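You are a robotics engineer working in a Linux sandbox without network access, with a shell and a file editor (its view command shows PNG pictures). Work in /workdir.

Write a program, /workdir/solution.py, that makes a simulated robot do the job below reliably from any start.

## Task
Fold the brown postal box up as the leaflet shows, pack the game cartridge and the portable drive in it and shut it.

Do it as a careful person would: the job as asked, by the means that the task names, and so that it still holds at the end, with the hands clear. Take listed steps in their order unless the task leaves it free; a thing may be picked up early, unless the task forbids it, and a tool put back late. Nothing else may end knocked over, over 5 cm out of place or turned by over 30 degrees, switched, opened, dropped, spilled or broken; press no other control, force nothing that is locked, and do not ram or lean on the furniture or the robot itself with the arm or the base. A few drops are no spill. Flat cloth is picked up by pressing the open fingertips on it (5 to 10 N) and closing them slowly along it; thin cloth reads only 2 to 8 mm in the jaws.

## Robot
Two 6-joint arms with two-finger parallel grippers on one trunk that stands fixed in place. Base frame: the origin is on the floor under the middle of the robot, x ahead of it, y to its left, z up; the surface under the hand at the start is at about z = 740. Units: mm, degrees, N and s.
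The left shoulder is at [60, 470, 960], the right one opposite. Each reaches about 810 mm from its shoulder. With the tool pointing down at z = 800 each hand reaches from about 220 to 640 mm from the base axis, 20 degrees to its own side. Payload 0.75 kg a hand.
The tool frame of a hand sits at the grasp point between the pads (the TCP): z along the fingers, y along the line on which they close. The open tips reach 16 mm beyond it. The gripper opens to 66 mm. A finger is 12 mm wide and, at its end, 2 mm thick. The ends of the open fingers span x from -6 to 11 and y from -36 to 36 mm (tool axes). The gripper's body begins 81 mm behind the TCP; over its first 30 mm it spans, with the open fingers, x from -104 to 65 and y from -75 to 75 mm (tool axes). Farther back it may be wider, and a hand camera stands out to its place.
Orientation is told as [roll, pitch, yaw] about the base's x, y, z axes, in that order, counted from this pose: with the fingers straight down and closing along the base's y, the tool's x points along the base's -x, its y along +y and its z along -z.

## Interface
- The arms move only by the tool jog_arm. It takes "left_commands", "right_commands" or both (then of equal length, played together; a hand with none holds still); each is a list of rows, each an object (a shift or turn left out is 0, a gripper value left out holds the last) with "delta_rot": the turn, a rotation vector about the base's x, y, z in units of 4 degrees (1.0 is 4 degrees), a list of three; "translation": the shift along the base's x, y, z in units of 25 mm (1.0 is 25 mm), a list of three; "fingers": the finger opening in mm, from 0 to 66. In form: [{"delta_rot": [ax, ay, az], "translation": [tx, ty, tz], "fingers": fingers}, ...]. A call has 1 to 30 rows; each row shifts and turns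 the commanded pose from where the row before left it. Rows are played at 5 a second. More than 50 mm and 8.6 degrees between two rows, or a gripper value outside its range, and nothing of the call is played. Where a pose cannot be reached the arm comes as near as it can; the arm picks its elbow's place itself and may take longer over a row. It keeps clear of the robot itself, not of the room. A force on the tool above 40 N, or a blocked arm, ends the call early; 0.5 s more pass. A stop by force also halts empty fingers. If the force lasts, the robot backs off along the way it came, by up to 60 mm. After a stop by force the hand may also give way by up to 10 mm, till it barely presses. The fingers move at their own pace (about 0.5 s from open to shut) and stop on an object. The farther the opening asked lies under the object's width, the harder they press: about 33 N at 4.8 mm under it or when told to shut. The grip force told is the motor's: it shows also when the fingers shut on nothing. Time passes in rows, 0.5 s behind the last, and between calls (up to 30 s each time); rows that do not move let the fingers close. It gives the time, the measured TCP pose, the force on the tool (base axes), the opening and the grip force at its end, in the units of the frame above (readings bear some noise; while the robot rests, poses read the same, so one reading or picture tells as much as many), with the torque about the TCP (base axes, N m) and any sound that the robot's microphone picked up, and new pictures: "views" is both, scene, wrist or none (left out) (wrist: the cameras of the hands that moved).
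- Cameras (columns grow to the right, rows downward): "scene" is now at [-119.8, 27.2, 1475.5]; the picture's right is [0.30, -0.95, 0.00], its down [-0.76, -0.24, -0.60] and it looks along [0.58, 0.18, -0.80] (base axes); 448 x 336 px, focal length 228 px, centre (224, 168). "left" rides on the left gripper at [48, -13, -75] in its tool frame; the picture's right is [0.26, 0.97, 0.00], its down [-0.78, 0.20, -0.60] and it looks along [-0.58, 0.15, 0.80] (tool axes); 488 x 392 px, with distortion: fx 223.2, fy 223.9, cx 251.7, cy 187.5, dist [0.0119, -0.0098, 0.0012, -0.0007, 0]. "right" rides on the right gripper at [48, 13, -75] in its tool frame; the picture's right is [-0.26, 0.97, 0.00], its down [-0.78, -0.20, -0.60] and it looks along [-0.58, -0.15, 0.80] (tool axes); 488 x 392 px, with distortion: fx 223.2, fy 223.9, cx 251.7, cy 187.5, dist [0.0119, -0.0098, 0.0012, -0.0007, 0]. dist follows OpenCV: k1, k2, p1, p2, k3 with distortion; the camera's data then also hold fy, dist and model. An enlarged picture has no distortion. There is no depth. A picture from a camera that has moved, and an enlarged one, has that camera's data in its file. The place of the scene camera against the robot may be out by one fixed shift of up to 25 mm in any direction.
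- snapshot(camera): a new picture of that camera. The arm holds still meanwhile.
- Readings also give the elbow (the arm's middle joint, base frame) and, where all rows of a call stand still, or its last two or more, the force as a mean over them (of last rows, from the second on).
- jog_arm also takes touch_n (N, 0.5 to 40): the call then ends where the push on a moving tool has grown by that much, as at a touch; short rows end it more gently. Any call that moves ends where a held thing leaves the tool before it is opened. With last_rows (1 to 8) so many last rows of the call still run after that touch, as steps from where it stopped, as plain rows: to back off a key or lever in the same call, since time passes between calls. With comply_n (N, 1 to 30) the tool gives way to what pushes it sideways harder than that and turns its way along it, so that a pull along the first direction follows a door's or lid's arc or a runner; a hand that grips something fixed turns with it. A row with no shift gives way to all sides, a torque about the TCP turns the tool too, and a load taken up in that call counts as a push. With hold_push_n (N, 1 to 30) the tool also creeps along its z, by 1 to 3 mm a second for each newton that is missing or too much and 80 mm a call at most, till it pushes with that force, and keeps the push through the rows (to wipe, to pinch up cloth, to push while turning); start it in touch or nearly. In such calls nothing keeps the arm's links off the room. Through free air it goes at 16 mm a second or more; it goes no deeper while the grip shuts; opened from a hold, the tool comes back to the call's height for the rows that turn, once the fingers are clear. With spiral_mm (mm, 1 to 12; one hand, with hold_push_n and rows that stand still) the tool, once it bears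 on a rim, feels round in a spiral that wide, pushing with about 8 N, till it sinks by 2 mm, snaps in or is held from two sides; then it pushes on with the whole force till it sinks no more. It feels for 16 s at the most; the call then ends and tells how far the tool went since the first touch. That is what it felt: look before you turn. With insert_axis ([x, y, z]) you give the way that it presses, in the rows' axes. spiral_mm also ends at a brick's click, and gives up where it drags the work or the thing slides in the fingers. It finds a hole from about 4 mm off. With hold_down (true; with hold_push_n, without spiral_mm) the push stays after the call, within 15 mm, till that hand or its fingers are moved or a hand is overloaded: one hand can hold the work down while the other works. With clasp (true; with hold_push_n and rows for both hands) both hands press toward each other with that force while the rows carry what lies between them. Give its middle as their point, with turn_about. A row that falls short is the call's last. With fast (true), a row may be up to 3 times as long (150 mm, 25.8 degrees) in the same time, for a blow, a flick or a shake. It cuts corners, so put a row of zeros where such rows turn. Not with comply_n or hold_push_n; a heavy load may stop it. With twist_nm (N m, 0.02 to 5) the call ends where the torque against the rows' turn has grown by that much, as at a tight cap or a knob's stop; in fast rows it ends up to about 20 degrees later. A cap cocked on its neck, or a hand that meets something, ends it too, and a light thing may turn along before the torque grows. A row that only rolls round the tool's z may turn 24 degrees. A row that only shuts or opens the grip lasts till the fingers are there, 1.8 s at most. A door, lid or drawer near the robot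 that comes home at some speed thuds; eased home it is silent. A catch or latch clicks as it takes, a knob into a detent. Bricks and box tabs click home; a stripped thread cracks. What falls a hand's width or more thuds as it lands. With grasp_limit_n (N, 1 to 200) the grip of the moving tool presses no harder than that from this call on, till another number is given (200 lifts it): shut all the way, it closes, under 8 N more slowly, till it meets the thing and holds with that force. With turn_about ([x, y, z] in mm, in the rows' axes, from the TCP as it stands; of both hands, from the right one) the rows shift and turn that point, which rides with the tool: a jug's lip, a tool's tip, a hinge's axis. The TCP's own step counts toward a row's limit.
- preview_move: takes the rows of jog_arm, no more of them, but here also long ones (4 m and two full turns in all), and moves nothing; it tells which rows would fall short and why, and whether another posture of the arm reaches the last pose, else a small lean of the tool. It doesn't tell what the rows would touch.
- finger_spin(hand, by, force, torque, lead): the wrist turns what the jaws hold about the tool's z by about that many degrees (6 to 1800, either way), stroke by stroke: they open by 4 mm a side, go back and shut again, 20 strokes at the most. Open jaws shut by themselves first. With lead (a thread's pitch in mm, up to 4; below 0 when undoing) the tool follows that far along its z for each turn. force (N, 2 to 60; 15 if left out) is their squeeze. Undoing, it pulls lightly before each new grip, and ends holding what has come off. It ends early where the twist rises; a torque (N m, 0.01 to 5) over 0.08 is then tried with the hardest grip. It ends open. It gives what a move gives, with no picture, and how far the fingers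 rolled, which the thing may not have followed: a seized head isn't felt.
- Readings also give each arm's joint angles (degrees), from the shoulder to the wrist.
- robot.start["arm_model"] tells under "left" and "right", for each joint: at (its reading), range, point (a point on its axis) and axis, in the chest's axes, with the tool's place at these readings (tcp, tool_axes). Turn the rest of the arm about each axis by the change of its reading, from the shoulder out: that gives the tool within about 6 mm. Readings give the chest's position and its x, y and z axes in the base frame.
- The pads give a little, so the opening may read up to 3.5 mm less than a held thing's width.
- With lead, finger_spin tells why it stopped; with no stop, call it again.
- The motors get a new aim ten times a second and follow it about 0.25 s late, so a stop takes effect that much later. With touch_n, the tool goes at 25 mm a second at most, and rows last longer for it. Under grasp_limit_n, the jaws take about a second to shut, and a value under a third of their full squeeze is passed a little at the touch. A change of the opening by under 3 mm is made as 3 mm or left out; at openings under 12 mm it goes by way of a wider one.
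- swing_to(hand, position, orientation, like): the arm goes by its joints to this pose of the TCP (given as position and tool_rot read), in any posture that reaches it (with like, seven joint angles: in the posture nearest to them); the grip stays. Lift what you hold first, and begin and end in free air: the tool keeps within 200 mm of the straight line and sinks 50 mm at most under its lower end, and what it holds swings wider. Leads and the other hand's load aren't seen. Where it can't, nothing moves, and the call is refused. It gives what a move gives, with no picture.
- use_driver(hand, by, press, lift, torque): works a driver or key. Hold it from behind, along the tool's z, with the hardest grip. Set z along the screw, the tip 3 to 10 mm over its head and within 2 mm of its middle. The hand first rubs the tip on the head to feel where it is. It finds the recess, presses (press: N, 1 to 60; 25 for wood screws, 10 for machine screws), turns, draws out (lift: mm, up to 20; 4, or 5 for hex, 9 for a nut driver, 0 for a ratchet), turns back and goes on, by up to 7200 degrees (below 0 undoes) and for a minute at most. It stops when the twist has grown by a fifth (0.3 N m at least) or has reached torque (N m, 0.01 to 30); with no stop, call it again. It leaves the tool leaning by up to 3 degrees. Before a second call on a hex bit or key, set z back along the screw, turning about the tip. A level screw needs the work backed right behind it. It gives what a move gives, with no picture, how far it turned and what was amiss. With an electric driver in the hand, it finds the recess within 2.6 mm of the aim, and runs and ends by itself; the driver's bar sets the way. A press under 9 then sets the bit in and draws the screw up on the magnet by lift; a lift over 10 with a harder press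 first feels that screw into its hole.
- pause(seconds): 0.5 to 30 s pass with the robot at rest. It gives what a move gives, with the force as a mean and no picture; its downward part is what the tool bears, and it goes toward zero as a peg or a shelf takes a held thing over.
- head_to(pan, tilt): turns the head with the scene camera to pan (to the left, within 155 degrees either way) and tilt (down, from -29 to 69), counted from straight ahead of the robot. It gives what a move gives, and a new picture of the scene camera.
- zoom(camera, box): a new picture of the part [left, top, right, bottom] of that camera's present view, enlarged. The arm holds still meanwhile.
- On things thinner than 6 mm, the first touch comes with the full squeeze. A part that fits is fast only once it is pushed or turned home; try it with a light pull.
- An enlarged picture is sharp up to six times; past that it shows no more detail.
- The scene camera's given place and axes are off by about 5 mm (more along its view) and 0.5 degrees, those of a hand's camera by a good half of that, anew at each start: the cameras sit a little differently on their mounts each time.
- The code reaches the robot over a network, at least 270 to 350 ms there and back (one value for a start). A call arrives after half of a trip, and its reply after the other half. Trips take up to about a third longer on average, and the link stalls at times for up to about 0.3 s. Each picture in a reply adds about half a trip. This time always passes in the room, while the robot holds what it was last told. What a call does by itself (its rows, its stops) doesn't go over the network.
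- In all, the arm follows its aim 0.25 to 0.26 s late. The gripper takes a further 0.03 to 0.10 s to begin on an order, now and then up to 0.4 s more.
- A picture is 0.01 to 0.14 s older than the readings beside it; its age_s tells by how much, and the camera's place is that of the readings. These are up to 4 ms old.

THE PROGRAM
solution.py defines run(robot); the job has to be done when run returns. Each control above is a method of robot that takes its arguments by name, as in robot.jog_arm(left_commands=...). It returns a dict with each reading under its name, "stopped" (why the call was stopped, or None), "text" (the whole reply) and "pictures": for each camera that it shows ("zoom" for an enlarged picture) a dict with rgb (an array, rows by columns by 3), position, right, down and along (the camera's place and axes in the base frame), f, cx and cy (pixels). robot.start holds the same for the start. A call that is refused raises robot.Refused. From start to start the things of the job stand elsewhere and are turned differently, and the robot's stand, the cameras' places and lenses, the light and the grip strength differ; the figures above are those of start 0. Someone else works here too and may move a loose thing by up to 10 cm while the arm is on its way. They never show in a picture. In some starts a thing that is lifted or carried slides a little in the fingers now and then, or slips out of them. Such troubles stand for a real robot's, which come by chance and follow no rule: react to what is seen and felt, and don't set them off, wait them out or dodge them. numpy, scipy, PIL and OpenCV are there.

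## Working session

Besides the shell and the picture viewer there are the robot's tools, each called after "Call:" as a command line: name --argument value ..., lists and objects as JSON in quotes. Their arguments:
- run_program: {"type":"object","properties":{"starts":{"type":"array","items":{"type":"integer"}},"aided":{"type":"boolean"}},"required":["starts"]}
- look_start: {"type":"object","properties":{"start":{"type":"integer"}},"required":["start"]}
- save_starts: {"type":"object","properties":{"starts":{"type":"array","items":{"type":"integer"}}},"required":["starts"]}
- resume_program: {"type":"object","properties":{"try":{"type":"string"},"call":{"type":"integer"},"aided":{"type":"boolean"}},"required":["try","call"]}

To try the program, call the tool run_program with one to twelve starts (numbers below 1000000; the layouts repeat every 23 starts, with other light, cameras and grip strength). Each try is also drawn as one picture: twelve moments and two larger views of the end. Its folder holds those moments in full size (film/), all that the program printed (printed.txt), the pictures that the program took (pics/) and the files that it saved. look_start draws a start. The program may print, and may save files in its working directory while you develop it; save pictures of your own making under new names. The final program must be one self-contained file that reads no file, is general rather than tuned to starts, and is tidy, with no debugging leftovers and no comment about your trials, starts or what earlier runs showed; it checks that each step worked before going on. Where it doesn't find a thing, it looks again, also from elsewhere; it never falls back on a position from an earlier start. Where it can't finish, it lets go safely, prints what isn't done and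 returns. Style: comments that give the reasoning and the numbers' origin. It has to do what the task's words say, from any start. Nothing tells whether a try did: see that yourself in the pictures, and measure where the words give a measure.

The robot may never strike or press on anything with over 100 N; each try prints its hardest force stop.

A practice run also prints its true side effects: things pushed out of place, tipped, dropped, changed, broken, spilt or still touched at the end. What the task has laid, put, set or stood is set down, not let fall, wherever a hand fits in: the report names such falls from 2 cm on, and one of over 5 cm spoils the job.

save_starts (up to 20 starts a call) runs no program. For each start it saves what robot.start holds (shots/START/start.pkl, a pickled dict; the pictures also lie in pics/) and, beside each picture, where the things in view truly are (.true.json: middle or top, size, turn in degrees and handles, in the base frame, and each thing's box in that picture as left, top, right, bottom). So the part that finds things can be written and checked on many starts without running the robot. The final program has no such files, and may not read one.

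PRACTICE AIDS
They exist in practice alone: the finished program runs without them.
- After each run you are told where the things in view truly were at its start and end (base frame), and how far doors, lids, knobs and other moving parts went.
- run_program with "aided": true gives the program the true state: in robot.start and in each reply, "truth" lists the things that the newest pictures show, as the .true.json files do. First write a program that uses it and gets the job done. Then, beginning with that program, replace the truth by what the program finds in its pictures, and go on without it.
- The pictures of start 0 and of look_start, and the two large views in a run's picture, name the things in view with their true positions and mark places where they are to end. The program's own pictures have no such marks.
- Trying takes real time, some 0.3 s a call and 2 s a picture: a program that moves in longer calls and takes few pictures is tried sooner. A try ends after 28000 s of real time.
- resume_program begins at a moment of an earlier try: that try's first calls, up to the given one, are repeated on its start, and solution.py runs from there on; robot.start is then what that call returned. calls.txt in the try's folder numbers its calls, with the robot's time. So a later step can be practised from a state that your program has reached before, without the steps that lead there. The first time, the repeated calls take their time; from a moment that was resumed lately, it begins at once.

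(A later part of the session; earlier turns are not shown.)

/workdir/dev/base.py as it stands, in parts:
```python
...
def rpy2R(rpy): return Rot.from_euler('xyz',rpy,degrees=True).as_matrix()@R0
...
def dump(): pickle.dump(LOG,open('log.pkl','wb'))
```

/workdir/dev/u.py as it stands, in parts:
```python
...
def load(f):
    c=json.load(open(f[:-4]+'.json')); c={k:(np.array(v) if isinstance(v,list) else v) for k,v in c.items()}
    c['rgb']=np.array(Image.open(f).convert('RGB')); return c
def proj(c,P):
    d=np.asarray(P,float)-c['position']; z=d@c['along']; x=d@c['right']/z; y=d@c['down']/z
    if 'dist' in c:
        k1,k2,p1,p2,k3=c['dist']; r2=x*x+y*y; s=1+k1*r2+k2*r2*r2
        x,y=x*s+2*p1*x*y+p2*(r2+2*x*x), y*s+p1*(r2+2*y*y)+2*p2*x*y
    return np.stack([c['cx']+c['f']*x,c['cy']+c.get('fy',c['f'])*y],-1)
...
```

View /workdir/pics/a.png

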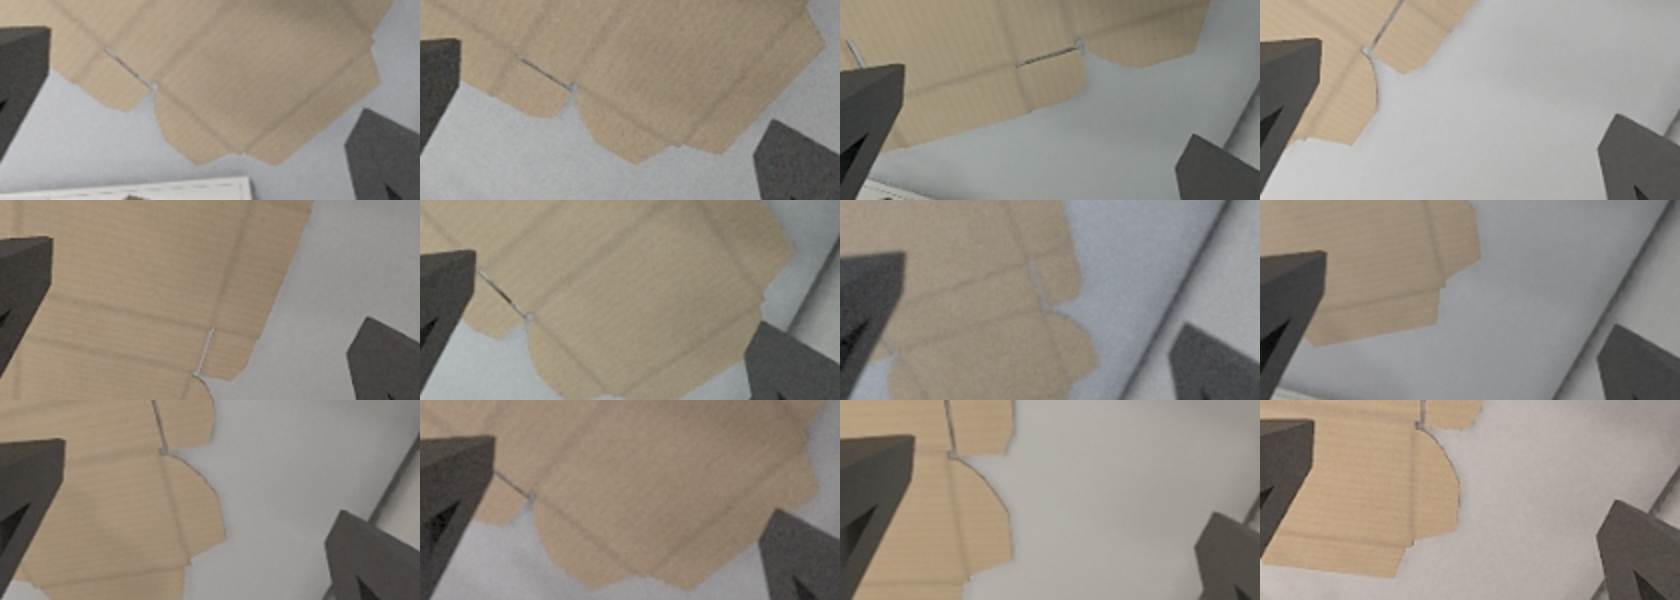

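```bash
cd /workdir; cat > t.py <<'E'
import sys; sys.path.insert(0,'dev')
from u import *
import pickle
from base import *
from scipy.optimize import least_squares
from scipy.ndimage import map_coordinates, gaussian_filter1d
from scipy.sparse import lil_matrix
np.set_printoptions(suppress=True,precision=2,linewidth=160)
def nominal(h):
    sg=-1 if h=='left' else 1
    al=np.array([-0.5768,-0.1527*sg,0.8025]); ri=np.array([-0.2558*sg,0.9667,0]); al/=np.linalg.norm(al); ri-=al*(ri@al); ri/=np.linalg.norm(ri)
    return np.array([48.2,12.77*sg,-74.5]),np.c_[ri,np.cross(al,ri),al]
data=[]
for h in('left','right'):
    for i in range(23):
        s=pickle.load(open(f'shots/{i}/start.pkl','rb')); data.append((h,s['pictures'][h],65.95))
def cam(h,c,m):
    p,R=nominal(h); R=Rot.from_rotvec(m[3:],degrees=True).as_matrix()@R
    return dict(c,position=p+m[:3],right=R[:,0],down=R[:,1],along=R[:,2])
def lines(g,q):
    xa,xb,y0,tk,dx,dy,ex,ey=q; out=[]
    for sg in(-1,1):
        F=lambda x,y,z:np.array([x,sg*(g/2+y),z])
        A,B,C=F(xa,y0,16),F(xb,y0,16),F(xa,y0+tk,16); D=F(dx,dy,-50); E=F(ex,ey,-20); I=F(2,8,-5)
        out+=[(A,B,I,np.linspace(.2,.8,7)),(B,D,I,np.linspace(.04,.85,24)),(C,E,I,np.linspace(.04,.8,20))]
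    return out
def pred(c,g,q):
    P=[];N=[]
    for a,b,I,ts in lines(g,q):
        X=a+ts[:,None]*(b-a); uv=proj(c,X); t=proj(c,X+.01*(b-a))-uv; n=np.c_[t[:,1],-t[:,0]]; n/=np.linalg.norm(n,axis=1)[:,None]
        n*=np.sign(((uv-proj(c,I))*n).sum(1))[:,None]; P.append(uv);N.append(n)
    return np.vstack(P),np.vstack(N)
def search(c,uv,n,rad):
    G=np.log(c['rgb'].astype(float).mean(-1)+60)
    s=np.arange(-rad-3,rad+3.01,.5); X=uv[:,None]+s[None,:,None]*n[:,None]-.5
    pr=map_coordinates(c['rgb'].astype(float).mean(-1),[X[...,1],X[...,0]],order=1,mode='nearest')
    d=gaussian_filter1d(pr,1.6,axis=1,order=1); dl=gaussian_filter1d(np.log(pr+20),1.6,axis=1,order=1)
    d[:,:6]=0;d[:,-6:]=0
    k=np.argmax(d*(dl>0.02),1).clip(1,len(s)-2); i=np.arange(len(k)); a,b,e=d[i,k-1],d[i,k],d[i,k+1]
    off=s[k]+.25*(a-e)/np.minimum(a-2*b+e,-1e-6); return uv+off[:,None]*n,(b>3)&(abs(off)<rad)
q=np.array([8,-3,0,2,-26,7,20,16.]); M=np.zeros((len(data),6))
for it,rad in enumerate((22,14,8,4,2.5,2,2)):
    obs=[]
    for (h,c,g),m in zip(data,M):
        uv,n=pred(cam(h,c,m),g,q); o,ok=search(c,uv,n,rad); obs.append((o,n,ok))
    def f(x):
        q=x[:8]; r=[]
        for j,((h,c,g),(o,n,ok)) in enumerate(zip(data,obs)):
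            m=x[8+6*j:14+6*j]; uv,_=pred(cam(h,c,m),g,q); r+=[((uv-o)*n).sum(1)*ok/0.5, m/np.array([2,2,2,.5,.5,.5])]
        return np.concatenate(r)
    nr=len(obs[0][0])+6; S=lil_matrix((nr*len(data),8+6*len(data)));S[:,:8]=1
    for j in range(len(data)): S[j*nr:(j+1)*nr,8+6*j:14+6*j]=1
    r=least_squares(f,np.r_[q,M.ravel()],jac_sparsity=S,loss='soft_l1' if it<3 else 'cauchy',f_scale=max(1.5,rad/4),max_nfev=15); q=r.x[:8]; M=r.x[8:].reshape(-1,6)
    print(rad,q,np.median(abs(r.fun[r.fun!=0]))*.5)
print(M[:23].mean(0),M[:23].std(0));print(M[23:].mean(0),M[23:].std(0)); print(M[20],M[43]); print(M[:6])
R=r.fun.reshape(len(data),-1)[:,:-6]*.5; R[R==0]=np.nan; print(np.nanmedian(R[:23],0)); print(np.nanmedian(R[23:],0))
E
time python3 t.py
```

```text
Traceback (most recent call last):
  File "/workdir/t.py", line 45, in <module>
    uv,n=pred(cam(h,c,m),g,q); o,ok=search(c,uv,n,rad); obs.append((o,n,ok))
         ~~~~^^^^^^^^^^^^^^^^
  File "/workdir/t.py", line 30, in pred
    X=a+ts[:,None]*(b-a); uv=proj(c,X); t=proj(c,X+.01*(b-a))-uv; n=np.c_[t[:,1],-t[:,0]]; n/=np.linalg.norm(n,axis=1)[:,None]
                                          ~~~~~~~~~~~~~~~~~~~^~~
TypeError: unsupported operand type(s) for -: 'tuple' and 'tuple'

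real	0m0.758s
user	0m0.789s
sys	0m0.144s
```

```bash
cd /workdir; sed -i 's/^from base import \*/from base import *\nfrom u import proj/' t.py; time python3 t.py
```

```text
22 [  7.53  -1.71  -0.15   7.74 -27.1    7.3   13.46  33.92] 0.20274340553339343
14 [  7.91  -1.51  -0.21   2.68 -25.04   6.27  16.54  11.2 ] 0.14528870921673384
8 [  8.05  -1.55  -0.14   2.74 -24.     5.78  16.11  15.26] 0.08664208039380439
4 [  8.02  -1.51  -0.13   2.79 -23.97   5.76  16.2   15.4 ] 0.0874477750296993
2.5 [  8.01  -1.51  -0.13   2.82 -23.94   5.75  16.19  15.45] 0.08106367760604297
2 [  8.01  -1.52  -0.12   2.82 -23.91   5.74  16.19  15.48] 0.0800951079521575
2 [  8.01  -1.53  -0.12   2.82 -23.89   5.73  16.17  15.51] 0.08004068772522635
[-0.2  -0.23  0.29  0.17 -0.03 -0.05] [2.17 1.35 2.99 0.17 0.19 0.17]
[ 0.15  0.23  0.36 -0.08  0.03  0.12] [1.83 1.72 2.45 0.29 0.25 0.43]
[-0.84  1.19  0.07  0.24  0.05 -0.06] [-1.52 -1.97  3.12 -0.39  0.08 -0.1 ]
[[-4.41  0.41  5.38 -0.1  -0.25 -0.15]
 [-1.68  2.16  5.72  0.1  -0.17 -0.32]
 [ 3.47 -0.92  1.04  0.41  0.32  0.25]
 [-0.65  0.2   0.49  0.38 -0.18  0.13]
 [-3.16 -0.09  6.26  0.04 -0.13 -0.  ]
 [ 2.64  1.21 -1.58  0.13  0.05  0.09]]
[ 0.08  0.02  0.03 -0.02 -0.05 -0.02 -0.06 -0.05 -0.04 -0.01 -0.02 -0.04 -0.01 -0.02  0.01  0.01 -0.04  0.    0.01 -0.02 -0.01 -0.01 -0.02  0.01  0.    0.04
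  0.01  0.   -0.   -0.03  0.05  0.01  0.04  0.06  0.04 -0.01  0.04  0.    0.03  0.05 -0.01 -0.02 -0.04 -0.02  0.   -0.04 -0.05 -0.04 -0.05 -0.11 -0.06 -0.04
 -0.02 -0.06 -0.03 -0.02 -0.01 -0.03 -0.04 -0.05 -0.02  0.01 -0.06 -0.01  0.01  0.01 -0.03  0.02 -0.01  0.02  0.    0.    0.04 -0.    0.03  0.01  0.05  0.03
  0.01  0.04  0.04  0.03 -0.06 -0.05 -0.07 -0.06 -0.07 -0.04 -0.02  0.    0.   -0.03 -0.    0.03  0.05  0.02  0.06  0.05  0.07  0.09  0.09  0.1 ]
[-0.02 -0.06 -0.02  0.01 -0.01 -0.03 -0.01  0.04  0.07  0.04 -0.    0.04  0.05  0.04  0.04  0.04  0.07  0.06  0.07  0.03  0.04  0.05  0.02 -0.    0.02  0.
  0.01  0.02  0.02 -0.07 -0.02 -0.02 -0.01 -0.03 -0.02 -0.01 -0.03  0.    0.02 -0.02  0.05  0.02  0.03  0.02  0.04  0.06  0.08  0.09  0.09  0.09  0.09  0.15
  0.09  0.06  0.07 -0.01  0.01 -0.05  0.03  0.03 -0.06 -0.03  0.01  0.   -0.04  0.    0.01 -0.03 -0.01 -0.01 -0.04 -0.06 -0.07 -0.02 -0.04 -0.01 -0.02 -0.
 -0.   -0.02  0.   -0.01  0.03 -0.03  0.11  0.06  0.07 -0.02  0.04  0.06 -0.01  0.    0.07  0.01  0.   -0.02 -0.03 -0.05 -0.07 -0.15 -0.09 -0.09]
real	0m47.803s
user	0m47.890s
sys	0m0.096s
```

```bash
cd /workdir; cat > dev/vis.py <<'E'
import numpy as np, cv2
from scipy.spatial.transform import Rotation as Rot
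from scipy.ndimage import gaussian_filter1d

TABLE=740.0
HALF_T=1.5
def mirror(pts): return [(-x,y) for x,y in reversed(pts)]
def symmetric(pts): return list(pts)+mirror(pts)
SIDE=[(86.5,-60.7),(134.6,-60.7),(134.6,60.7),(86.5,60.7)]
FRONT_EAR=[(89.5,-60.7),(89.5,-119.0),(123.0,-119.0),(132.8,-99.0),(132.8,-60.7)]
BACK_EAR=[(132.8,60.7),(132.8,96.0),(123.0,116.3),(89.5,116.3),(89.5,60.7)]
WING=[(82.1,118.3),(90.0,120.0),(98.0,125.3),(106.0,134.0),(114.0,146.3),(122.0,162.5),(122.0,208.0),(82.1,223.0)]
# name: parent, a point on the crease, its direction, outline (anticlockwise)
PANELS={
 'base':(None,(0,0),(1,0),symmetric([(86.5,-64),(86.5,64)])),
 'side-':('base',(-86.5,0),(0,1),mirror(SIDE)),
 'side+':('base',(86.5,0),(0,-1),SIDE),
 'front ear-':('side-',(0,-60.7),(-1,0),mirror(FRONT_EAR)),
 'front ear+':('side+',(0,-60.7),(-1,0),FRONT_EAR),
 'back ear-':('side-',(0,60.7),(1,0),mirror(BACK_EAR)),
 'back ear+':('side+',(0,60.7),(1,0),BACK_EAR),
 'front':('base',(0,-64),(-1,0),symmetric([(87.8,-112.1),(87.8,-64)])),
 'top':('front',(0,-112.1),(-1,0),symmetric([(83.3,-119.1),(83.3,-112.1)])),
 'inner':('top',(0,-119.1),(-1,0),symmetric([(29.5,-162.8),(32.0,-166.3),(63.0,-166.3),(65.5,-162.8),(81,-162.8),(83.3,-119.1)])),
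 'back':('base',(0,64),(1,0),symmetric([(87,64),(87,112.1)])),
 'lid':('back',(0,112.1),(1,0),symmetric([(82.1,112.1),(82.1,230.2)])),
 'wing-':('lid',(-82.1,0),(0,1),mirror(WING)),
 'wing+':('lid',(82.1,0),(0,-1),WING),
 'flap':('lid',(0,230.2),(1,0),symmetric([(77,230.2),(66,269.4)])),
}
SLOT=[(29.3,-59.3),(29.3,-54.5),(65.8,-54.5),(65.8,-59.3)]
NAMES=list(PANELS); IDX={n:i for i,n in enumerate(NAMES)}
PARENT=[IDX.get(PANELS[n][0],-1) for n in NAMES]
PIVOT=np.array([(*PANELS[n][1],0) for n in NAMES],float)
AXIS=np.array([(*PANELS[n][2],0) for n in NAMES],float)
def _moved_by():
    m=np.zeros((len(NAMES),len(NAMES)),bool)
    for k in range(1,len(NAMES)):
        m[k]=m[PARENT[k]]; m[k,k]=True
    return m
MOVED_BY=_moved_by()
RES=4; X0,Y0=-150,-180
def _raster():
    lab=np.full((470*RES,300*RES),255,np.uint8)
    def fill(poly,v): cv2.fillPoly(lab,[np.round((np.array(poly)-(X0,Y0))*RES*8-4).astype(np.int32)],v,shift=3)
    for k,n in enumerate(NAMES): fill(PANELS[n][3],k)
    fill(SLOT,255); fill(mirror(SLOT),255)
    return lab
LABEL=_raster()
GAP=[cv2.distanceTransform((LABEL!=k).astype(np.uint8),cv2.DIST_L2,3)[::2,::2]/RES for k in range(len(NAMES))]
def lookup(img,xy,res):
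    i=((xy[...,1]-Y0)*res).astype(int).clip(0,img.shape[0]-1); j=((xy[...,0]-X0)*res).astype(int).clip(0,img.shape[1]-1)
    return img[i,j]
def _samples(step=3.0):
    out=[]
    polys=[(k,PANELS[n][3]) for k,n in enumerate(NAMES)]+[(0,SLOT),(0,mirror(SLOT))]
    e=0
    for k,poly in polys:
        for a,b in zip(poly,poly[1:]+poly[:1]):
            a,b=np.array(a,float),np.array(b,float); L=np.linalg.norm(b-a); t=(b-a)/L; n=np.array([t[1],-t[0]])
            cnt=max(1,int(round(L/step)))
            for s in (np.arange(cnt)+.5)/cnt:
                p=a+s*(b-a); nb=lookup(LABEL,p+0.7*n,RES)
                out.append((k,-1 if nb==255 else nb,*p,0,*t,0,*n,0,e))
            e+=1
    o=np.array(out,float)
    return o[:,0].astype(int),o[:,1].astype(int),o[:,2:5],o[:,5:8],o[:,8:11],o[:,11].astype(int)
S_PANEL,S_NEXT,S_POINT,S_TANGENT,S_OUT,S_EDGE=_samples()

def rotv(v): return Rot.from_rotvec(v,degrees=True).as_matrix()
def unit(v): return np.asarray(v,float)/np.linalg.norm(v,axis=-1,keepdims=True)

class Box:
    def __init__(s,x,y,yaw):
        s.p=np.array([x,y,TABLE+HALF_T]); s.R=rotv([0,0,yaw]); s.q=np.zeros(len(NAMES))
    def copy(s):
        b=Box(0,0,0); b.p,b.R,b.q=s.p.copy(),s.R.copy(),s.q.copy(); return b
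    def __getitem__(s,n): return s.q[IDX[n]]
    def __setitem__(s,n,v): s.q[IDX[n]]=v
    @property
    def yaw(s): return np.degrees(np.arctan2(s.R[1,0],s.R[0,0]))
    def frames(s):
        Rs=np.empty((len(NAMES),3,3)); ps=np.empty((len(NAMES),3)); Rs[0],ps[0]=s.R,s.p
        turns=rotv(AXIS*s.q[:,None])
        for k in range(1,len(NAMES)):
            j=PARENT[k]; Rs[k]=Rs[j]@turns[k]; ps[k]=ps[j]+(Rs[j]-Rs[k])@PIVOT[k]
        return Rs,ps
    def at(s,name,pt):
        Rs,ps=s.frames(); k=IDX[name]; return np.asarray(pt,float)@Rs[k].T+ps[k]

class View:
    def __init__(s,pic):
        s.rgb=np.asarray(pic['rgb'],np.float32); s.p=np.array(pic['position'],float)
        u,_,vt=np.linalg.svd(np.c_[pic['right'],pic['down'],pic['along']]); s.R=u@vt
        s.f=np.array([pic['f'],pic.get('fy',pic['f'])]); s.c=np.array([pic['cx'],pic['cy']]); s.dist=np.array(pic.get('dist',np.zeros(5)),float)
        s.size=np.array(s.rgb.shape[1::-1]); s.hidden=np.zeros(s.rgb.shape[:2],np.uint8)
        s.grey=s.rgb.mean(-1)
        r,b=s.rgb[...,0],s.rgb[...,2]; ratio=(r+1)/(b+1); plain=(s.grey>70)&(ratio<1.25)&(ratio>0.8)
        s.cast=np.median(ratio[plain]) if plain.sum()>500 else 1.0
        s.brown=r-s.cast*b
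    def depth(s,P): return (P-s.p)@s.R[:,2]
    def project(s,P):
        d=(np.asarray(P,float)-s.p)@s.R; z=np.maximum(d[...,2],1e-3); x,y=(d[...,0]/z).clip(-50,50),(d[...,1]/z).clip(-50,50)
        k1,k2,p1,p2,_=s.dist; r2=np.minimum(x*x+y*y,2.5); g=1+k1*r2+k2*r2*r2
        return np.stack([x*g+2*p1*x*y+p2*(r2+2*x*x),y*g+p1*(r2+2*y*y)+2*p2*x*y],-1)*s.f+s.c
    def rays(s,uv):
        K=np.array([[s.f[0],0,s.c[0]],[0,s.f[1],s.c[1]],[0,0,1]])
        xy=cv2.undistortPoints(np.asarray(uv,float).reshape(-1,1,2),K,s.dist)[:,0]
        return np.c_[xy,np.ones(len(xy))]@s.R.T
    def on_plane(s,uv,z):
        d=s.rays(uv); return s.p+d*((z-s.p[2])/d[:,2])[:,None]
    def sample(s,img,uv,mode=cv2.INTER_LINEAR):
        uv=(np.asarray(uv)-0.5).astype(np.float32)
        if uv.ndim==2: return cv2.remap(img,uv[:,None,0],uv[:,None,1],mode,borderMode=cv2.BORDER_REPLICATE)[:,0]
        return cv2.remap(img,uv[...,0],uv[...,1],mode,borderMode=cv2.BORDER_REPLICATE)
    def open_at(s,uv,rim=2):
        inside=((uv>rim)&(uv<s.size-rim)).all(-1)
        return inside&(s.sample(s.hidden,uv.clip(0,s.size),cv2.INTER_NEAREST)==0)
    def hide(s,pts,grow=3):
        pts=pts[s.depth(pts)>3]
        if len(pts)<3: return
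        hull=cv2.convexHull(s.project(pts).clip(-4000,4000).astype(np.int32))
        cv2.fillConvexPoly(s.hidden,hull,1); cv2.polylines(s.hidden,[hull],True,1,2*grow+1)
    def gradient(s,P,n):
        """How far an image point moves along n for a shift of P."""
        d=(P-s.p)@s.R; z=d[:,2]; m=n*s.f
        return np.c_[m[:,0]/z,m[:,1]/z,-(m[:,0]*d[:,0]+m[:,1]*d[:,1])/z**2]@s.R.T

def finger_points(side,opening):
    rows=[(16,-1.5,8,0,2.8),(-20,-14,16.2,3.1,15.5),(-38,-20,22,4.7,22),(-52,-28,31,6,26),(-64,-26,29,7,26),(-85,-18,22,7,26)]
    return np.array([(x,side*(opening/2+y),z) for z,x0,x1,y0,y1 in rows for x in (x0,x1) for y in (y0,y1)],float)
def hide_fingers(view,p,R,opening,grow=3):
    for side in (-1,1):
        f=finger_points(side,opening)@R.T+p
        view.hide(f[:12],grow); view.hide(f[8:],grow+6)

def cast(view,Rs,ps,P,own):
    """For rays through P: is another panel in front of it, is one behind it."""
    front=np.zeros(len(P),bool); behind=np.zeros(len(P),bool); L=np.linalg.norm(P-view.p,axis=1)
    for k in range(len(NAMES)):
        o=Rs[k].T@(view.p-ps[k]); d=(P-view.p)@Rs[k]; dz=np.where(abs(d[:,2])<1e-6,1e-6,d[:,2])
        for z in (HALF_T,-HALF_T):
            t=((z-o[2])/dz).clip(-1,20); gap=lookup(GAP[k],o[:2]+t[:,None]*d[:,:2],RES/2)
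            hit=(gap<0.5)&(t>0)&(own!=k)
            front|=hit&((t-1)*L<-2.0); behind|=hit&((t-1)*L>=-2.0)&(z*o[2]>0)
    return front,behind

def edges(view,box,use=None):
    Rs,ps=box.frames(); R=Rs[S_PANEL]
    eye=np.einsum('kji,kj->ki',Rs,view.p-ps); face=np.sign(eye[:,2]); sf=face[S_PANEL]
    local=S_POINT+np.outer(sf*HALF_T,[0,0,1])
    sight=unit(eye[S_PANEL]-local)
    crease=S_NEXT>=0; turned=crease&(face[S_NEXT]!=sf)
    # at a crease the outline is the rounded back of the fold
    T=S_TANGENT; side=unit(np.cross(T,sight)+1e-9); side*=np.sign((side*S_OUT).sum(1))[:,None]
    local=np.where(turned[:,None],S_POINT+HALF_T*side,local)
    P=np.einsum('nij,nj->ni',R,local)+ps[S_PANEL]; Tw=np.einsum('nij,nj->ni',R,T); Ow=np.einsum('nij,nj->ni',R,side)
    uv=view.project(P); ok=(view.depth(P)>15)&(abs(sight[:,2])>0.1)&(~crease|turned&(sf<0))
    if use is not None: ok&=use[S_PANEL]
    ok&=view.open_at(uv)
    i=np.flatnonzero(ok)
    front,behind=cast(view,Rs,ps,P[i]+1.0*Ow[i],S_PANEL[i])
    front|=cast(view,Rs,ps,P[i]-1.5*Ow[i],S_PANEL[i])[0]
    i,behind=i[~front],behind[~front]
    t=view.project(P[i]+0.5*Tw[i])-uv[i]; n=unit(np.c_[t[:,1],-t[:,0]]+1e-9)
    n*=np.sign(((view.project(P[i]+0.5*Ow[i])-uv[i])*n).sum(1))[:,None]
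    cut_seen=((sight[i]*S_OUT[i]).sum(1)>0.15)&~crease[i]
    return dict(i=i,local=local[i],P=P[i],uv=uv[i],n=n,faint=behind&~cut_seen,weight=(np.linalg.norm(t,axis=1)*6/4).clip(0.1,1))

def find_edges(view,e,radius,keep=3):
    s=np.arange(-radius-3,radius+3.1,0.5); X=e['uv'][:,None]+s[None,:,None]*e['n'][:,None]
    c=view.sample(view.brown,X); g=view.sample(view.grey,X)
    inner=np.roll(gaussian_filter1d(c,3,axis=1),5,axis=1); inner_g=np.roll(gaussian_filter1d(g,3,axis=1),5,axis=1)
    is_card=(inner/(inner_g+5)-0.12).clip(0,0.1)*10
    fall=-gaussian_filter1d(c,2,axis=1,order=1)*5/(np.maximum(inner,0)+6)
    step=abs(gaussian_filter1d(g,2,axis=1,order=1))*5/(inner_g+15)*3
    score=np.where(e['faint'][:,None],step,fall)*is_card
    a,b,d=score[:,:-2],score[:,1:-1],score[:,2:]
    peak=(b>a)&(b>=d)&(b>0.2)&(abs(s[1:-1])<=radius)&view.open_at(X[:,1:-1])
    where=s[1:-1]+0.25*(a-d)/np.minimum(a-2*b+d,-1e-6)
    value=np.where(peak,np.minimum(b,0.6)/0.6,0)
    best=np.argsort(-value*(1-0.5*abs(where)/radius),axis=1)[:,:keep]
    return np.take_along_axis(where,best,1),np.take_along_axis(value,best,1)

def jacobian(view,box,e,frames):
    Rs,ps=frames; k=S_PANEL[e['i']]; P=np.einsum('nij,nj->ni',Rs[k],e['local'])+ps[k]
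    g=view.gradient(P,e['n']); rad=np.pi/180
    axes=np.einsum('kij,kj->ki',Rs,AXIS); pivots=np.einsum('kij,kj->ki',Rs,PIVOT)+ps
    Jq=(np.cross(axes[None],P[:,None]-pivots[None])*g[:,None]).sum(-1)*MOVED_BY[k]*rad
    Jbox=np.c_[g,np.cross(P-box.p,g)*rad]
    Jcam=-np.c_[g,np.cross(P-view.anchor,g)*rad]
    return P,np.c_[Jbox,Jq],Jcam

def fit(views,box,box_sd,q_sd,cam_sd,radii=(20,10,5,3),use=None):
    """views share one camera correction (shift, turn about views[0].anchor)."""
    box=box.copy(); nq=len(NAMES); sd=np.r_[box_sd,q_sd,cam_sd].clip(1e-3,None); x=np.zeros(len(sd)); H=np.diag(1/sd**2)
    for radius in radii:
        found=[]
        for v in views:
            e=edges(v,box,use)
            if len(e['i']): found.append((v,e,*find_edges(v,e,radius)))
        if not found: return box,dict(n=0,good=0,share=0,sd=sd,x=x,found=[])
        for width in radius*np.array([0.7,0.55,0.42,0.33,0.25,0.2]):
            H=np.diag(1/sd**2); g=-x/sd**2; frames=box.frames(); res=[]
            for v,e,where,value in found:
                P,Jb,Jc=jacobian(v,box,e,frames); J=np.c_[Jb,Jc]
                r=where-((v.project(P)-e['uv'])*e['n']).sum(1)[:,None]
                like=value/(1+(r/width)**2)**2; tot=like.sum(1)
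                rr=(like*r).sum(1)/(tot+1e-9); w=np.minimum(tot,1)*e['weight']/(2.5*width)**2
                H+=J.T@(J*w[:,None]); g+=J.T@(w*rr); res.append(((abs(r)<1.5)&(value>0)).any(1))
            dx=np.linalg.solve(H,g); x+=dx
            box.p+=dx[:3]; box.R=rotv(dx[3:6])@box.R; box.q+=dx[6:6+nq]
            turn=rotv(dx[-3:])
            for v in views:
                v.p=v.anchor+dx[-6:-3]+turn@(v.p-v.anchor); v.R=turn@v.R; v.anchor=v.anchor+dx[-6:-3]
    good=np.concatenate(res); clear=np.concatenate([~f[1]['faint'] for f in found]); panel=np.concatenate([S_PANEL[f[1]['i']] for f in found])
    return box,dict(n=len(good),good=good.sum(),share=good[clear].mean() if clear.any() else 0,sd=np.sqrt(np.diag(np.linalg.inv(H))),x=x,found=found,
                    per_panel=(np.bincount(panel,good,nq),np.bincount(panel,minlength=nq)))

MOUNT_AT=np.array([48.2,12.77,-74.5])
def nominal_mount(hand):
    sg=-1 if hand=='left' else 1
    along=unit([-0.5768,-0.1527*sg,0.8025]); right=np.array([-0.2558*sg,0.9667,0]); right=unit(right-along*(right@along))
    return MOUNT_AT*[1,sg,1],np.c_[right,np.cross(along,right),along]
def calibrate_mount(hand,pic,opening):
    v=View(pic); v.p,v.R=nominal_mount(hand); P=[];T=[];I=[]
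    for side in (-1,1):
        at=lambda x,y,z:np.array([x,side*(opening/2+y),z])
        near,far,outer=at(8,-0.12,16),at(-1.53,-0.12,16),at(8,2.7,16)
        for a,b,ts in ((near,far,np.linspace(.2,.8,7)),(far,at(-23.89,5.73,-50),np.linspace(.04,.85,24)),(outer,at(16.17,15.51,-20),np.linspace(.04,.8,20))):
            P+=[a+t*(b-a) for t in ts]; T+=[unit(b-a)]*len(ts); I+=[at(2,8,-5)]*len(ts)
    P,T,I=np.array(P),np.array(T),np.array(I); sd=np.array([2.5,2.5,2.5,.3,.3,.3]); x=np.zeros(6)
    for radius in (22,14,8,4,2.5,2):
        uv=v.project(P); t=v.project(P+T)-uv; n=unit(np.c_[t[:,1],-t[:,0]]); n*=np.sign(((uv-v.project(I))*n).sum(1))[:,None]
        s=np.arange(-radius-3,radius+3.1,0.5); prof=v.sample(v.grey,uv[:,None]+s[None,:,None]*n[:,None])
        d=gaussian_filter1d(prof,1.6,axis=1,order=1)*(abs(s)<=radius+0.5); k=d.argmax(1).clip(1,len(s)-2); i=np.arange(len(k))
        a,b,c=d[i,k-1],d[i,k],d[i,k+1]; off=s[k]+0.25*(a-c)/np.minimum(a-2*b+c,-1e-6); ok=(b>3)&(abs(off)<radius)
        for _ in range(5):
            r=off-((v.project(P)-uv)*n).sum(1); g=v.gradient(P,n); J=-np.c_[g,np.cross(P-v.p,g)*np.pi/180]
            w=ok/(1+(r/max(0.5,radius/4))**2)/0.25
            dx=np.linalg.solve(J.T@(J*w[:,None])+np.diag(1/sd**2),J.T@(w*r)-x/sd**2); x+=dx; v.p=v.p+dx[:3]; v.R=rotv(dx[3:])@v.R
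    return v.p,v.R,(ok&(abs(r)<0.7)).mean(),x
E
cat > dev/dbg.py <<'E'
def draw(v,box,sc=2,found=None):
    im=cv2.resize((255*(v.rgb/255)**0.75).astype(np.uint8),None,fx=sc,fy=sc,interpolation=cv2.INTER_CUBIC).copy()
    cs,_=cv2.findContours(cv2.resize(v.hidden,None,fx=sc,fy=sc,interpolation=cv2.INTER_NEAREST),cv2.RETR_LIST,cv2.CHAIN_APPROX_SIMPLE); cv2.drawContours(im,cs,-1,(90,90,160),1)
    e=edges(v,box)
    if len(e['i']):
        wh,val=find_edges(v,e,3); good=((abs(wh)<1.5)&(val>0)).any(1)
        for uv,g,f in zip(e['uv'],good,e['faint']):
            cv2.circle(im,tuple(np.round((uv*sc-.5)*8).astype(int)),10,((0,255,255) if f else (0,255,0)) if g else ((255,0,255) if f else (255,0,0)),-1,cv2.LINE_AA,3)
    return im
def tile(ims,cols,path):
    H=max(i.shape[0] for i in ims);W=max(i.shape[1] for i in ims); M=np.zeros((H*((len(ims)+cols-1)//cols),W*cols,3),np.uint8)
    for k,i in enumerate(ims): M[k//cols*H:k//cols*H+i.shape[0],k%cols*W:k%cols*W+i.shape[1]]=i
    cv2.imwrite(path,M[...,::-1])
E
cat > t.py <<'E'
import sys,glob,time,pickle; sys.path.insert(0,'dev')
from u import load
from base import rpy2R
exec(open('dev/vis.py').read()); exec(open('dev/dbg.py').read())
np.set_printoptions(suppress=True,precision=1,linewidth=170)
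D='runs/007_start20/'
L=[l for l in pickle.load(open(D+'log.pkl','rb')) if 'left' in l[3]]
fs=sorted(glob.glob(D+'pics/*left.png'))[1:]
mp,mR,qual,x=calibrate_mount('left',load(fs[0]),65.9); print(qual,x)
ims=[];out=[]
for (n,k,r,p),f in list(zip(L,fs))[:-2]:
    v=View(load(f)); R=rpy2R(r['left_tool_rot']); t=np.array(r['left_position'])
    v.p=t+R@mp; v.R=R@mR; v.anchor=t.copy(); hide_fingers(v,t,R,r['left_gripper_width'])
    t0=time.time()
    b,info=fit([v],Box(403,299,-0.3),np.zeros(6),np.zeros(15),[8,8,8,4,4,4],radii=(40,25,14,7,4,3))
    Rt=v.R@mR.T; e=Rot.from_matrix(Rt@R.T).as_rotvec(degrees=True)
    print(f[-12:-9],np.array(r['left_joint angles']),info['n'],'%.2f'%info['share'],v.anchor-t,e,info['sd'][-6:],'%.2f'%(time.time()-t0))
    ims.append(draw(v,b,1)); out.append((r,v.anchor,Rt,info['share'],info['sd'][-6:],v))
tile(ims[:20],4,'pics/a.png'); pickle.dump(out,open('cal20.pkl','wb'))
E
python3 t.py
```

```text
1.0 [-0.9  1.1  0.2  0.2  0.  -0.1]
002 [ 26.1  10.5   0.  108.2   0.   61.5  25.9] 287 0.95 [-1.   5.8 -0.9] [ 2.3  1.9 -1.4] [1.  0.8 0.3 0.2 0.3 0.2] 0.08
005 [ 26.1  10.7   0.  108.1  -0.1  61.5  26.1] 209 0.97 [ 0.9  4.4 -2. ] [ 2.2  2.1 -1.3] [1.1 0.7 0.3 0.1 0.4 0.1] 0.07
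007 [ 26.1  10.7   0.  108.   -0.1  61.4  26.1] 212 0.94 [-0.7  4.  -2.2] [ 2.3  1.7 -1.3] [1.2 0.7 0.4 0.1 0.3 0.2] 0.06
011 [ 37.6  58.9   0.   52.2 -11.5 101.6 -76.1] 190 0.97 [3.9 6.1 4.8] [ 2.7  2.  -1. ] [0.4 0.3 0.4 0.2 0.2 0.2] 0.05
014 [ 30.2  41.5   0.   77.  -23.1  75.8 -52.9] 258 0.98 [1.8 5.  2.4] [ 2.8  1.5 -0.5] [0.7 0.6 0.3 0.2 0.5 0.1] 0.06
017 [ 28.6  62.9   0.   33.9  23.6 104.  -11.6] 142 0.98 [-0.   5.6 -0. ] [ 2.8  1.1 -2.1] [1.5 2.4 1.3 1.3 0.9 0.3] 0.05
019 [ 12.3   8.5   0.  131.8  19.6  34.8  -4.2] 236 0.96 [-0.6 -0.5 -1.5] [ 0.7  2.4 -2.2] [0.3 0.5 0.5 0.2 0.2 0.1] 0.06
022 [43.4 26.2  0.  99.8  6.  64.  84.7] 392 0.98 [3.9 9.  1. ] [ 2.1  2.  -1.8] [0.4 0.3 0.5 0.1 0.2 0.1] 0.08
024 [  6.7  18.4   0.  110.6  10.2  62.9  89.7] 251 0.99 [0.5 0.6 1.9] [ 0.1  2.6 -1.8] [1.  0.4 0.4 0.1 0.4 0.1] 0.06
027 [ 26.4  40.9   0.   80.8   6.7  70.9 112.9] 422 0.97 [1.4 4.9 1.6] [ 1.3  2.2 -1.7] [0.2 0.3 0.3 0.1 0.1 0.1] 0.09
029 [ 37.   33.6   0.   89.4 -11.8  83.3  88. ] 328 0.94 [3.8 6.2 4. ] [ 2.2  2.1 -0.8] [0.7 0.3 0.5 0.2 0.2 0.2] 0.07
032 [ 30.3  25.    0.  104.7   7.2  40.7  24.9] 149 1.00 [ 0.6  4.7 -3.8] [ 2.2  1.5 -1.6] [1.1 0.9 0.9 0.5 0.5 0.5] 0.04
034 [ 24.5  65.8   0.   31.   18.4 110.  -13.3] 171 1.00 [0.3 5.4 2. ] [ 2.4  2.1 -2. ] [0.9 1.1 1.  0.7 0.6 0.2] 0.05
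037 [ 24.3  53.1   0.   54.6  19.6  95.8 -69.5] 257 0.97 [1.1 3.8 2.3] [ 2.3  1.9 -2.3] [0.4 0.6 0.6 0.3 0.2 0.2] 0.06
039 [  22.3   29.1    0.   100.9   24.3   75.1 -113.1] 157 1.00 [1.6 3.5 2.9] [ 1.1  2.1 -2.6] [0.8 0.7 0.6 0.4 0.3 0.4] 0.05
042 [ 34.   26.8   0.  107.7  14.   36.  -66.4] 196 0.99 [ 0.3  4.5 -2.4] [ 2.8  1.6 -2. ] [0.4 0.3 0.1 0.2 0.2 0.1] 0.05
044 [  25.    40.7    0.    74.1   23.5   79.2 -103.7] 241 0.95 [0.5 4.5 0.2] [ 1.7  1.8 -2.2] [0.6 0.7 0.8 0.3 0.3 0.2] 0.05
047 [ 16.4  15.3   0.  128.1 -28.1  13.8 -48.2] 292 0.95 [ 2.   4.2 -2.5] [ 3.1  1.8 -0.7] [0.7 0.5 0.9 0.3 0.3 0.2] 0.06
049 [ 38.   15.5   0.  117.3 -36.   47.5  17.7] 251 0.94 [ 5.4  7.1 -1.1] [ 3.6  0.5 -0. ] [1.2 1.1 1.2 0.2 0.6 0.2] 0.06
052 [ 33.   34.3   0.   88.9 -19.2  63.6  42.3] 232 0.97 [3.1 6.7 1.1] [ 2.7  1.8 -0.6] [0.7 0.4 0.9 0.2 0.5 0.1] 0.06
054 [  9.1  21.6   0.  109.7  35.2  43.4  32.6] 240 1.00 [-1.  -2.4 -1.9] [ 0.2  1.8 -2.7] [1.3 1.  0.8 0.3 0.7 0.2] 0.06
057 [-0.5 48.9  0.  73.6 25.5 83.5 74.9] 280 0.97 [ 0.2 -0.5  3.4] [-0.6  2.1 -2.2] [0.1 0.4 0.5 0.1 0.2 0.1] 0.06
059 [ 23.1  56.7   0.   44.2  25.   95.5 107.9] 565 0.94 [0.6 6.7 0.3] [ 1.   1.9 -2.2] [0.3 0.3 0.6 0.1 0.1 0.1] 0.10
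062 [ 42.3  46.7   0.   67.5 -14.2  92.9  93.1] 408 0.90 [3.6 8.3 3.9] [ 2.3  1.8 -0.7] [0.6 0.2 0.4 0.1 0.2 0.1] 0.08
064 [16.1 27.2  0.  99.6 34.5 62.2  1.1] 207 0.99 [-2.3 -0.   0.6] [ 1.2  1.4 -2.3] [1.4 0.7 0.8 0.3 0.5 0.2] 0.05
067 [ 29.4  53.4   0.   54.9  24.6  94.5 -13.4] 114 0.94 [2.4 6.8 0.8] [ 1.5  2.1 -2.4] [1.  2.3 0.7 1.2 0.5 0.2] 0.04
070 [   1.3   19.6    0.   131.6   74.7   25.6 -152.3] 236 0.92 [ 3.8 -9.5  1.4] [-1.1  0.5 -2.8] [1.1 0.6 1.3 0.3 0.3 0.4] 0.06
072 [  24.8   18.6    0.   109.8   19.7   52.3 -106.8] 264 1.00 [-0.2  2.9 -0.5] [ 1.9  1.7 -2.2] [0.9 0.5 0.3 0.2 0.3 0.2] 0.06
075 [  8.5  27.2   0.  109.3  17.1  67.1 -94.1] 251 0.97 [-0.5  0.1  3.2] [ 0.4  2.3 -2.1] [0.7 1.3 1.  0.3 0.3 0.3] 0.06
```

```bash
cd /workdir; cat > t.py <<'E'
import sys,glob,time,pickle; sys.path.insert(0,'dev')
from base import rpy2R
exec(open('dev/vis.py').read())
np.set_printoptions(suppress=True,precision=2,linewidth=170)
out=pickle.load(open('cal20.pkl','rb'))
def fk(q,y0=470):
    # waist, shoulder, -, elbow, roll, pitch, roll
    R=rotv([0,0,-q[0]]); p=np.array([60,y0,960.]); A=[np.array([0,0,-1.])]; P=[p.copy()]
    for ax,ang,d in (([0,1,0],q[1],[60,0,300]),([0,1,0],q[3]-90,[200,0,0]),([-1,0,0],q[4],[100,0,0]),([0,1,0],q[5],[104.7,0,0]),([-1,0,0],q[6],[95,0,0])):
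        A.append(R@ax); P.append(p.copy()); R=R@rotv(np.array(ax)*ang); p=p+R@d
    return p,R@np.array([[0,0,1],[0,1,0],[-1,0,0.]]),np.array(A),np.array(P)
rows=[];Y=[];W=[]
for r,p,R,sh,sd,v in out:
    pf,Rf,A,P=fk(r['left_joint angles']); t=np.array(r['left_position']); Rr=rpy2R(r['left_tool_rot'])
    if len(rows)<6: print(t-pf,Rot.from_matrix(Rr@Rf.T).as_rotvec(degrees=True))
    J=np.r_[np.cross(A,pf-P).T*np.pi/180,A.T]
    e=np.r_[p-t,Rot.from_matrix(R@Rr.T).as_rotvec(degrees=True)]
    # gravity lever arms
    cm=[(P[1]+P[2])/2,(P[2]+P[4])/2,P[4]+(pf-P[4])*.4]; m=[.8,.7,.7]
    tau=np.array([sum(np.cross(c-P[j],[0,0,-9.8*mm])@A[j]/1000 for i,(c,mm) in enumerate(zip(cm,m)) if j<=[1,2,5][i]) for j in range(6)])
    rows.append((J,tau,Rr)); Y.append(e); W.append(1/np.sqrt(sd**2+np.array([.3,.3,.3,.1,.1,.1])**2))
Y=np.array(Y);W=np.array(W)
def solve(f,name):
    X=np.array([f(*r) for r in rows]); c=np.linalg.lstsq((X*W[...,None]).reshape(-1,X.shape[2]),(Y*W).ravel(),rcond=1e-4)[0]; res=Y-X@c; print(name,c,'\n  rms',np.sqrt((res**2).mean(0))); return res
solve(lambda J,t,R:J,'offsets')
solve(lambda J,t,R:np.c_[J,np.eye(6)[:,[0,1,2,5]]],'offsets+box')
solve(lambda J,t,R:np.c_[J,np.eye(6)[:,[0,1,2,5]],np.r_[R,np.zeros((3,3))],np.r_[np.zeros((3,3)),R][:,:2]],'offsets+box+mount')
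res=solve(lambda J,t,R:np.c_[J,np.eye(6)[:,[0,1,2,5]],(J*t)[:,1:5]],'offsets+box+sag')
res=solve(lambda J,t,R:np.c_[J,np.eye(6)[:,[0,1,2,5]],(J*t)[:,1:5],np.r_[R,np.zeros((3,3))],np.r_[np.zeros((3,3)),R][:,:2]],'offsets+box+sag+mount')
print(res)
E
python3 t.py
```

```text
[-0.76  0.27 -0.18] [ 0.01  0.02 -0.  ]
[-0.55 -0.14  0.28] [-0.11 -0.13  0.05]
[-0.6   0.08  0.02] [-0.02 -0.05 -0.05]
[-0.17  0.45  0.2 ] [-0.04 -0.02  0.16]
[0.02 0.88 0.09] [-0.05 -0.07  0.08]
[-0.11  0.4   0.56] [-0.03 -0.08  0.04]
offsets [-0.29  1.12 -1.86 -1.04  3.19 -1.16] 
  rms [1.77 2.34 1.54 0.69 0.38 0.21]
offsets+box [ 0.36 -0.04  0.28 -0.97  2.67 -1.31 10.89  0.29  0.02  0.68] 
  rms [1.01 0.96 0.76 0.57 0.32 0.19]
offsets+box+mount [ 0.33 -0.13  0.37 -0.99  2.54 -0.94 10.73  0.13  0.48  0.3  -0.28 -0.14  0.72 -0.13  0.34] 
  rms [1.12 0.9  0.78 0.36 0.37 0.16]
offsets+box+sag [ 0.26 -0.22 -0.34 -0.96  2.56 -1.32 11.12 -0.71 -0.12  0.58  0.    0.35  0.07 -0.19] 
  rms [0.91 0.89 0.67 0.55 0.34 0.19]
offsets+box+sag+mount [ 0.26 -0.51 -0.19 -0.99  2.48 -0.96 11.21 -0.81 -0.36  0.24  0.02  0.35  0.28 -0.14 -0.22 -0.24  0.49 -0.1   0.36] 
  rms [0.95 0.84 0.7  0.33 0.4  0.16]
[[-1.57  0.01  0.65  0.14 -0.59  0.06]
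 [ 0.24 -1.31 -0.48  0.12 -0.4   0.11]
 [-1.37 -1.76 -0.67  0.18 -0.82  0.14]
 [ 0.06  0.47 -0.47  0.12  0.12 -0.08]
 [-0.88 -0.92 -0.29 -0.06 -0.46  0.  ]
 [-2.3   0.04 -0.74  0.87 -0.9   0.08]
 [-0.2  -0.02 -0.26  0.05 -0.12  0.13]
 [ 0.59  0.83  0.31  0.08  0.08 -0.13]
 [ 1.1  -1.03  0.97 -0.15  0.05  0.06]
 [ 0.34 -0.59  0.52 -0.01 -0.11 -0.05]
 [-0.53 -0.75 -0.3   0.07 -0.06 -0.05]
 [ 0.01  0.11 -1.4   0.14 -0.78  0.3 ]
 [-2.17  0.64 -0.09  0.65 -0.23 -0.07]
 [ 0.12 -1.16  0.41  0.69 -0.1  -0.16]
 [ 1.52 -0.59 -0.21  0.33  0.42 -0.27]
 [ 0.16  0.34 -0.34  0.69 -0.12  0.02]
 [ 0.95 -0.3  -0.13  0.18  0.19  0.03]
 [-0.86 -0.17  0.37  0.23  0.15  0.16]
 [-0.48 -0.9  -2.22  0.27 -0.61  0.27]
 [-0.25 -0.16 -0.19 -0.01 -0.38  0.01]
 [ 0.42  0.1  -0.11  0.09 -0.32  0.13]
 [ 0.49 -0.35  0.92 -0.19 -0.16  0.02]
 [-0.5   1.74  0.63 -0.09 -0.19 -0.19]
 [-1.23  1.32 -0.49 -0.04 -0.24 -0.19]
 [-0.83 -0.96  0.65  0.68 -0.71  0.51]
 [ 0.75  1.13 -0.61 -0.13  0.09 -0.1 ]
 [-0.18  0.39 -0.72 -0.16  0.24 -0.03]
 [ 0.94 -0.64  0.61  0.34  0.01  0.02]
 [-0.49 -1.14 -0.23 -0.08  0.18  0.08]]
```

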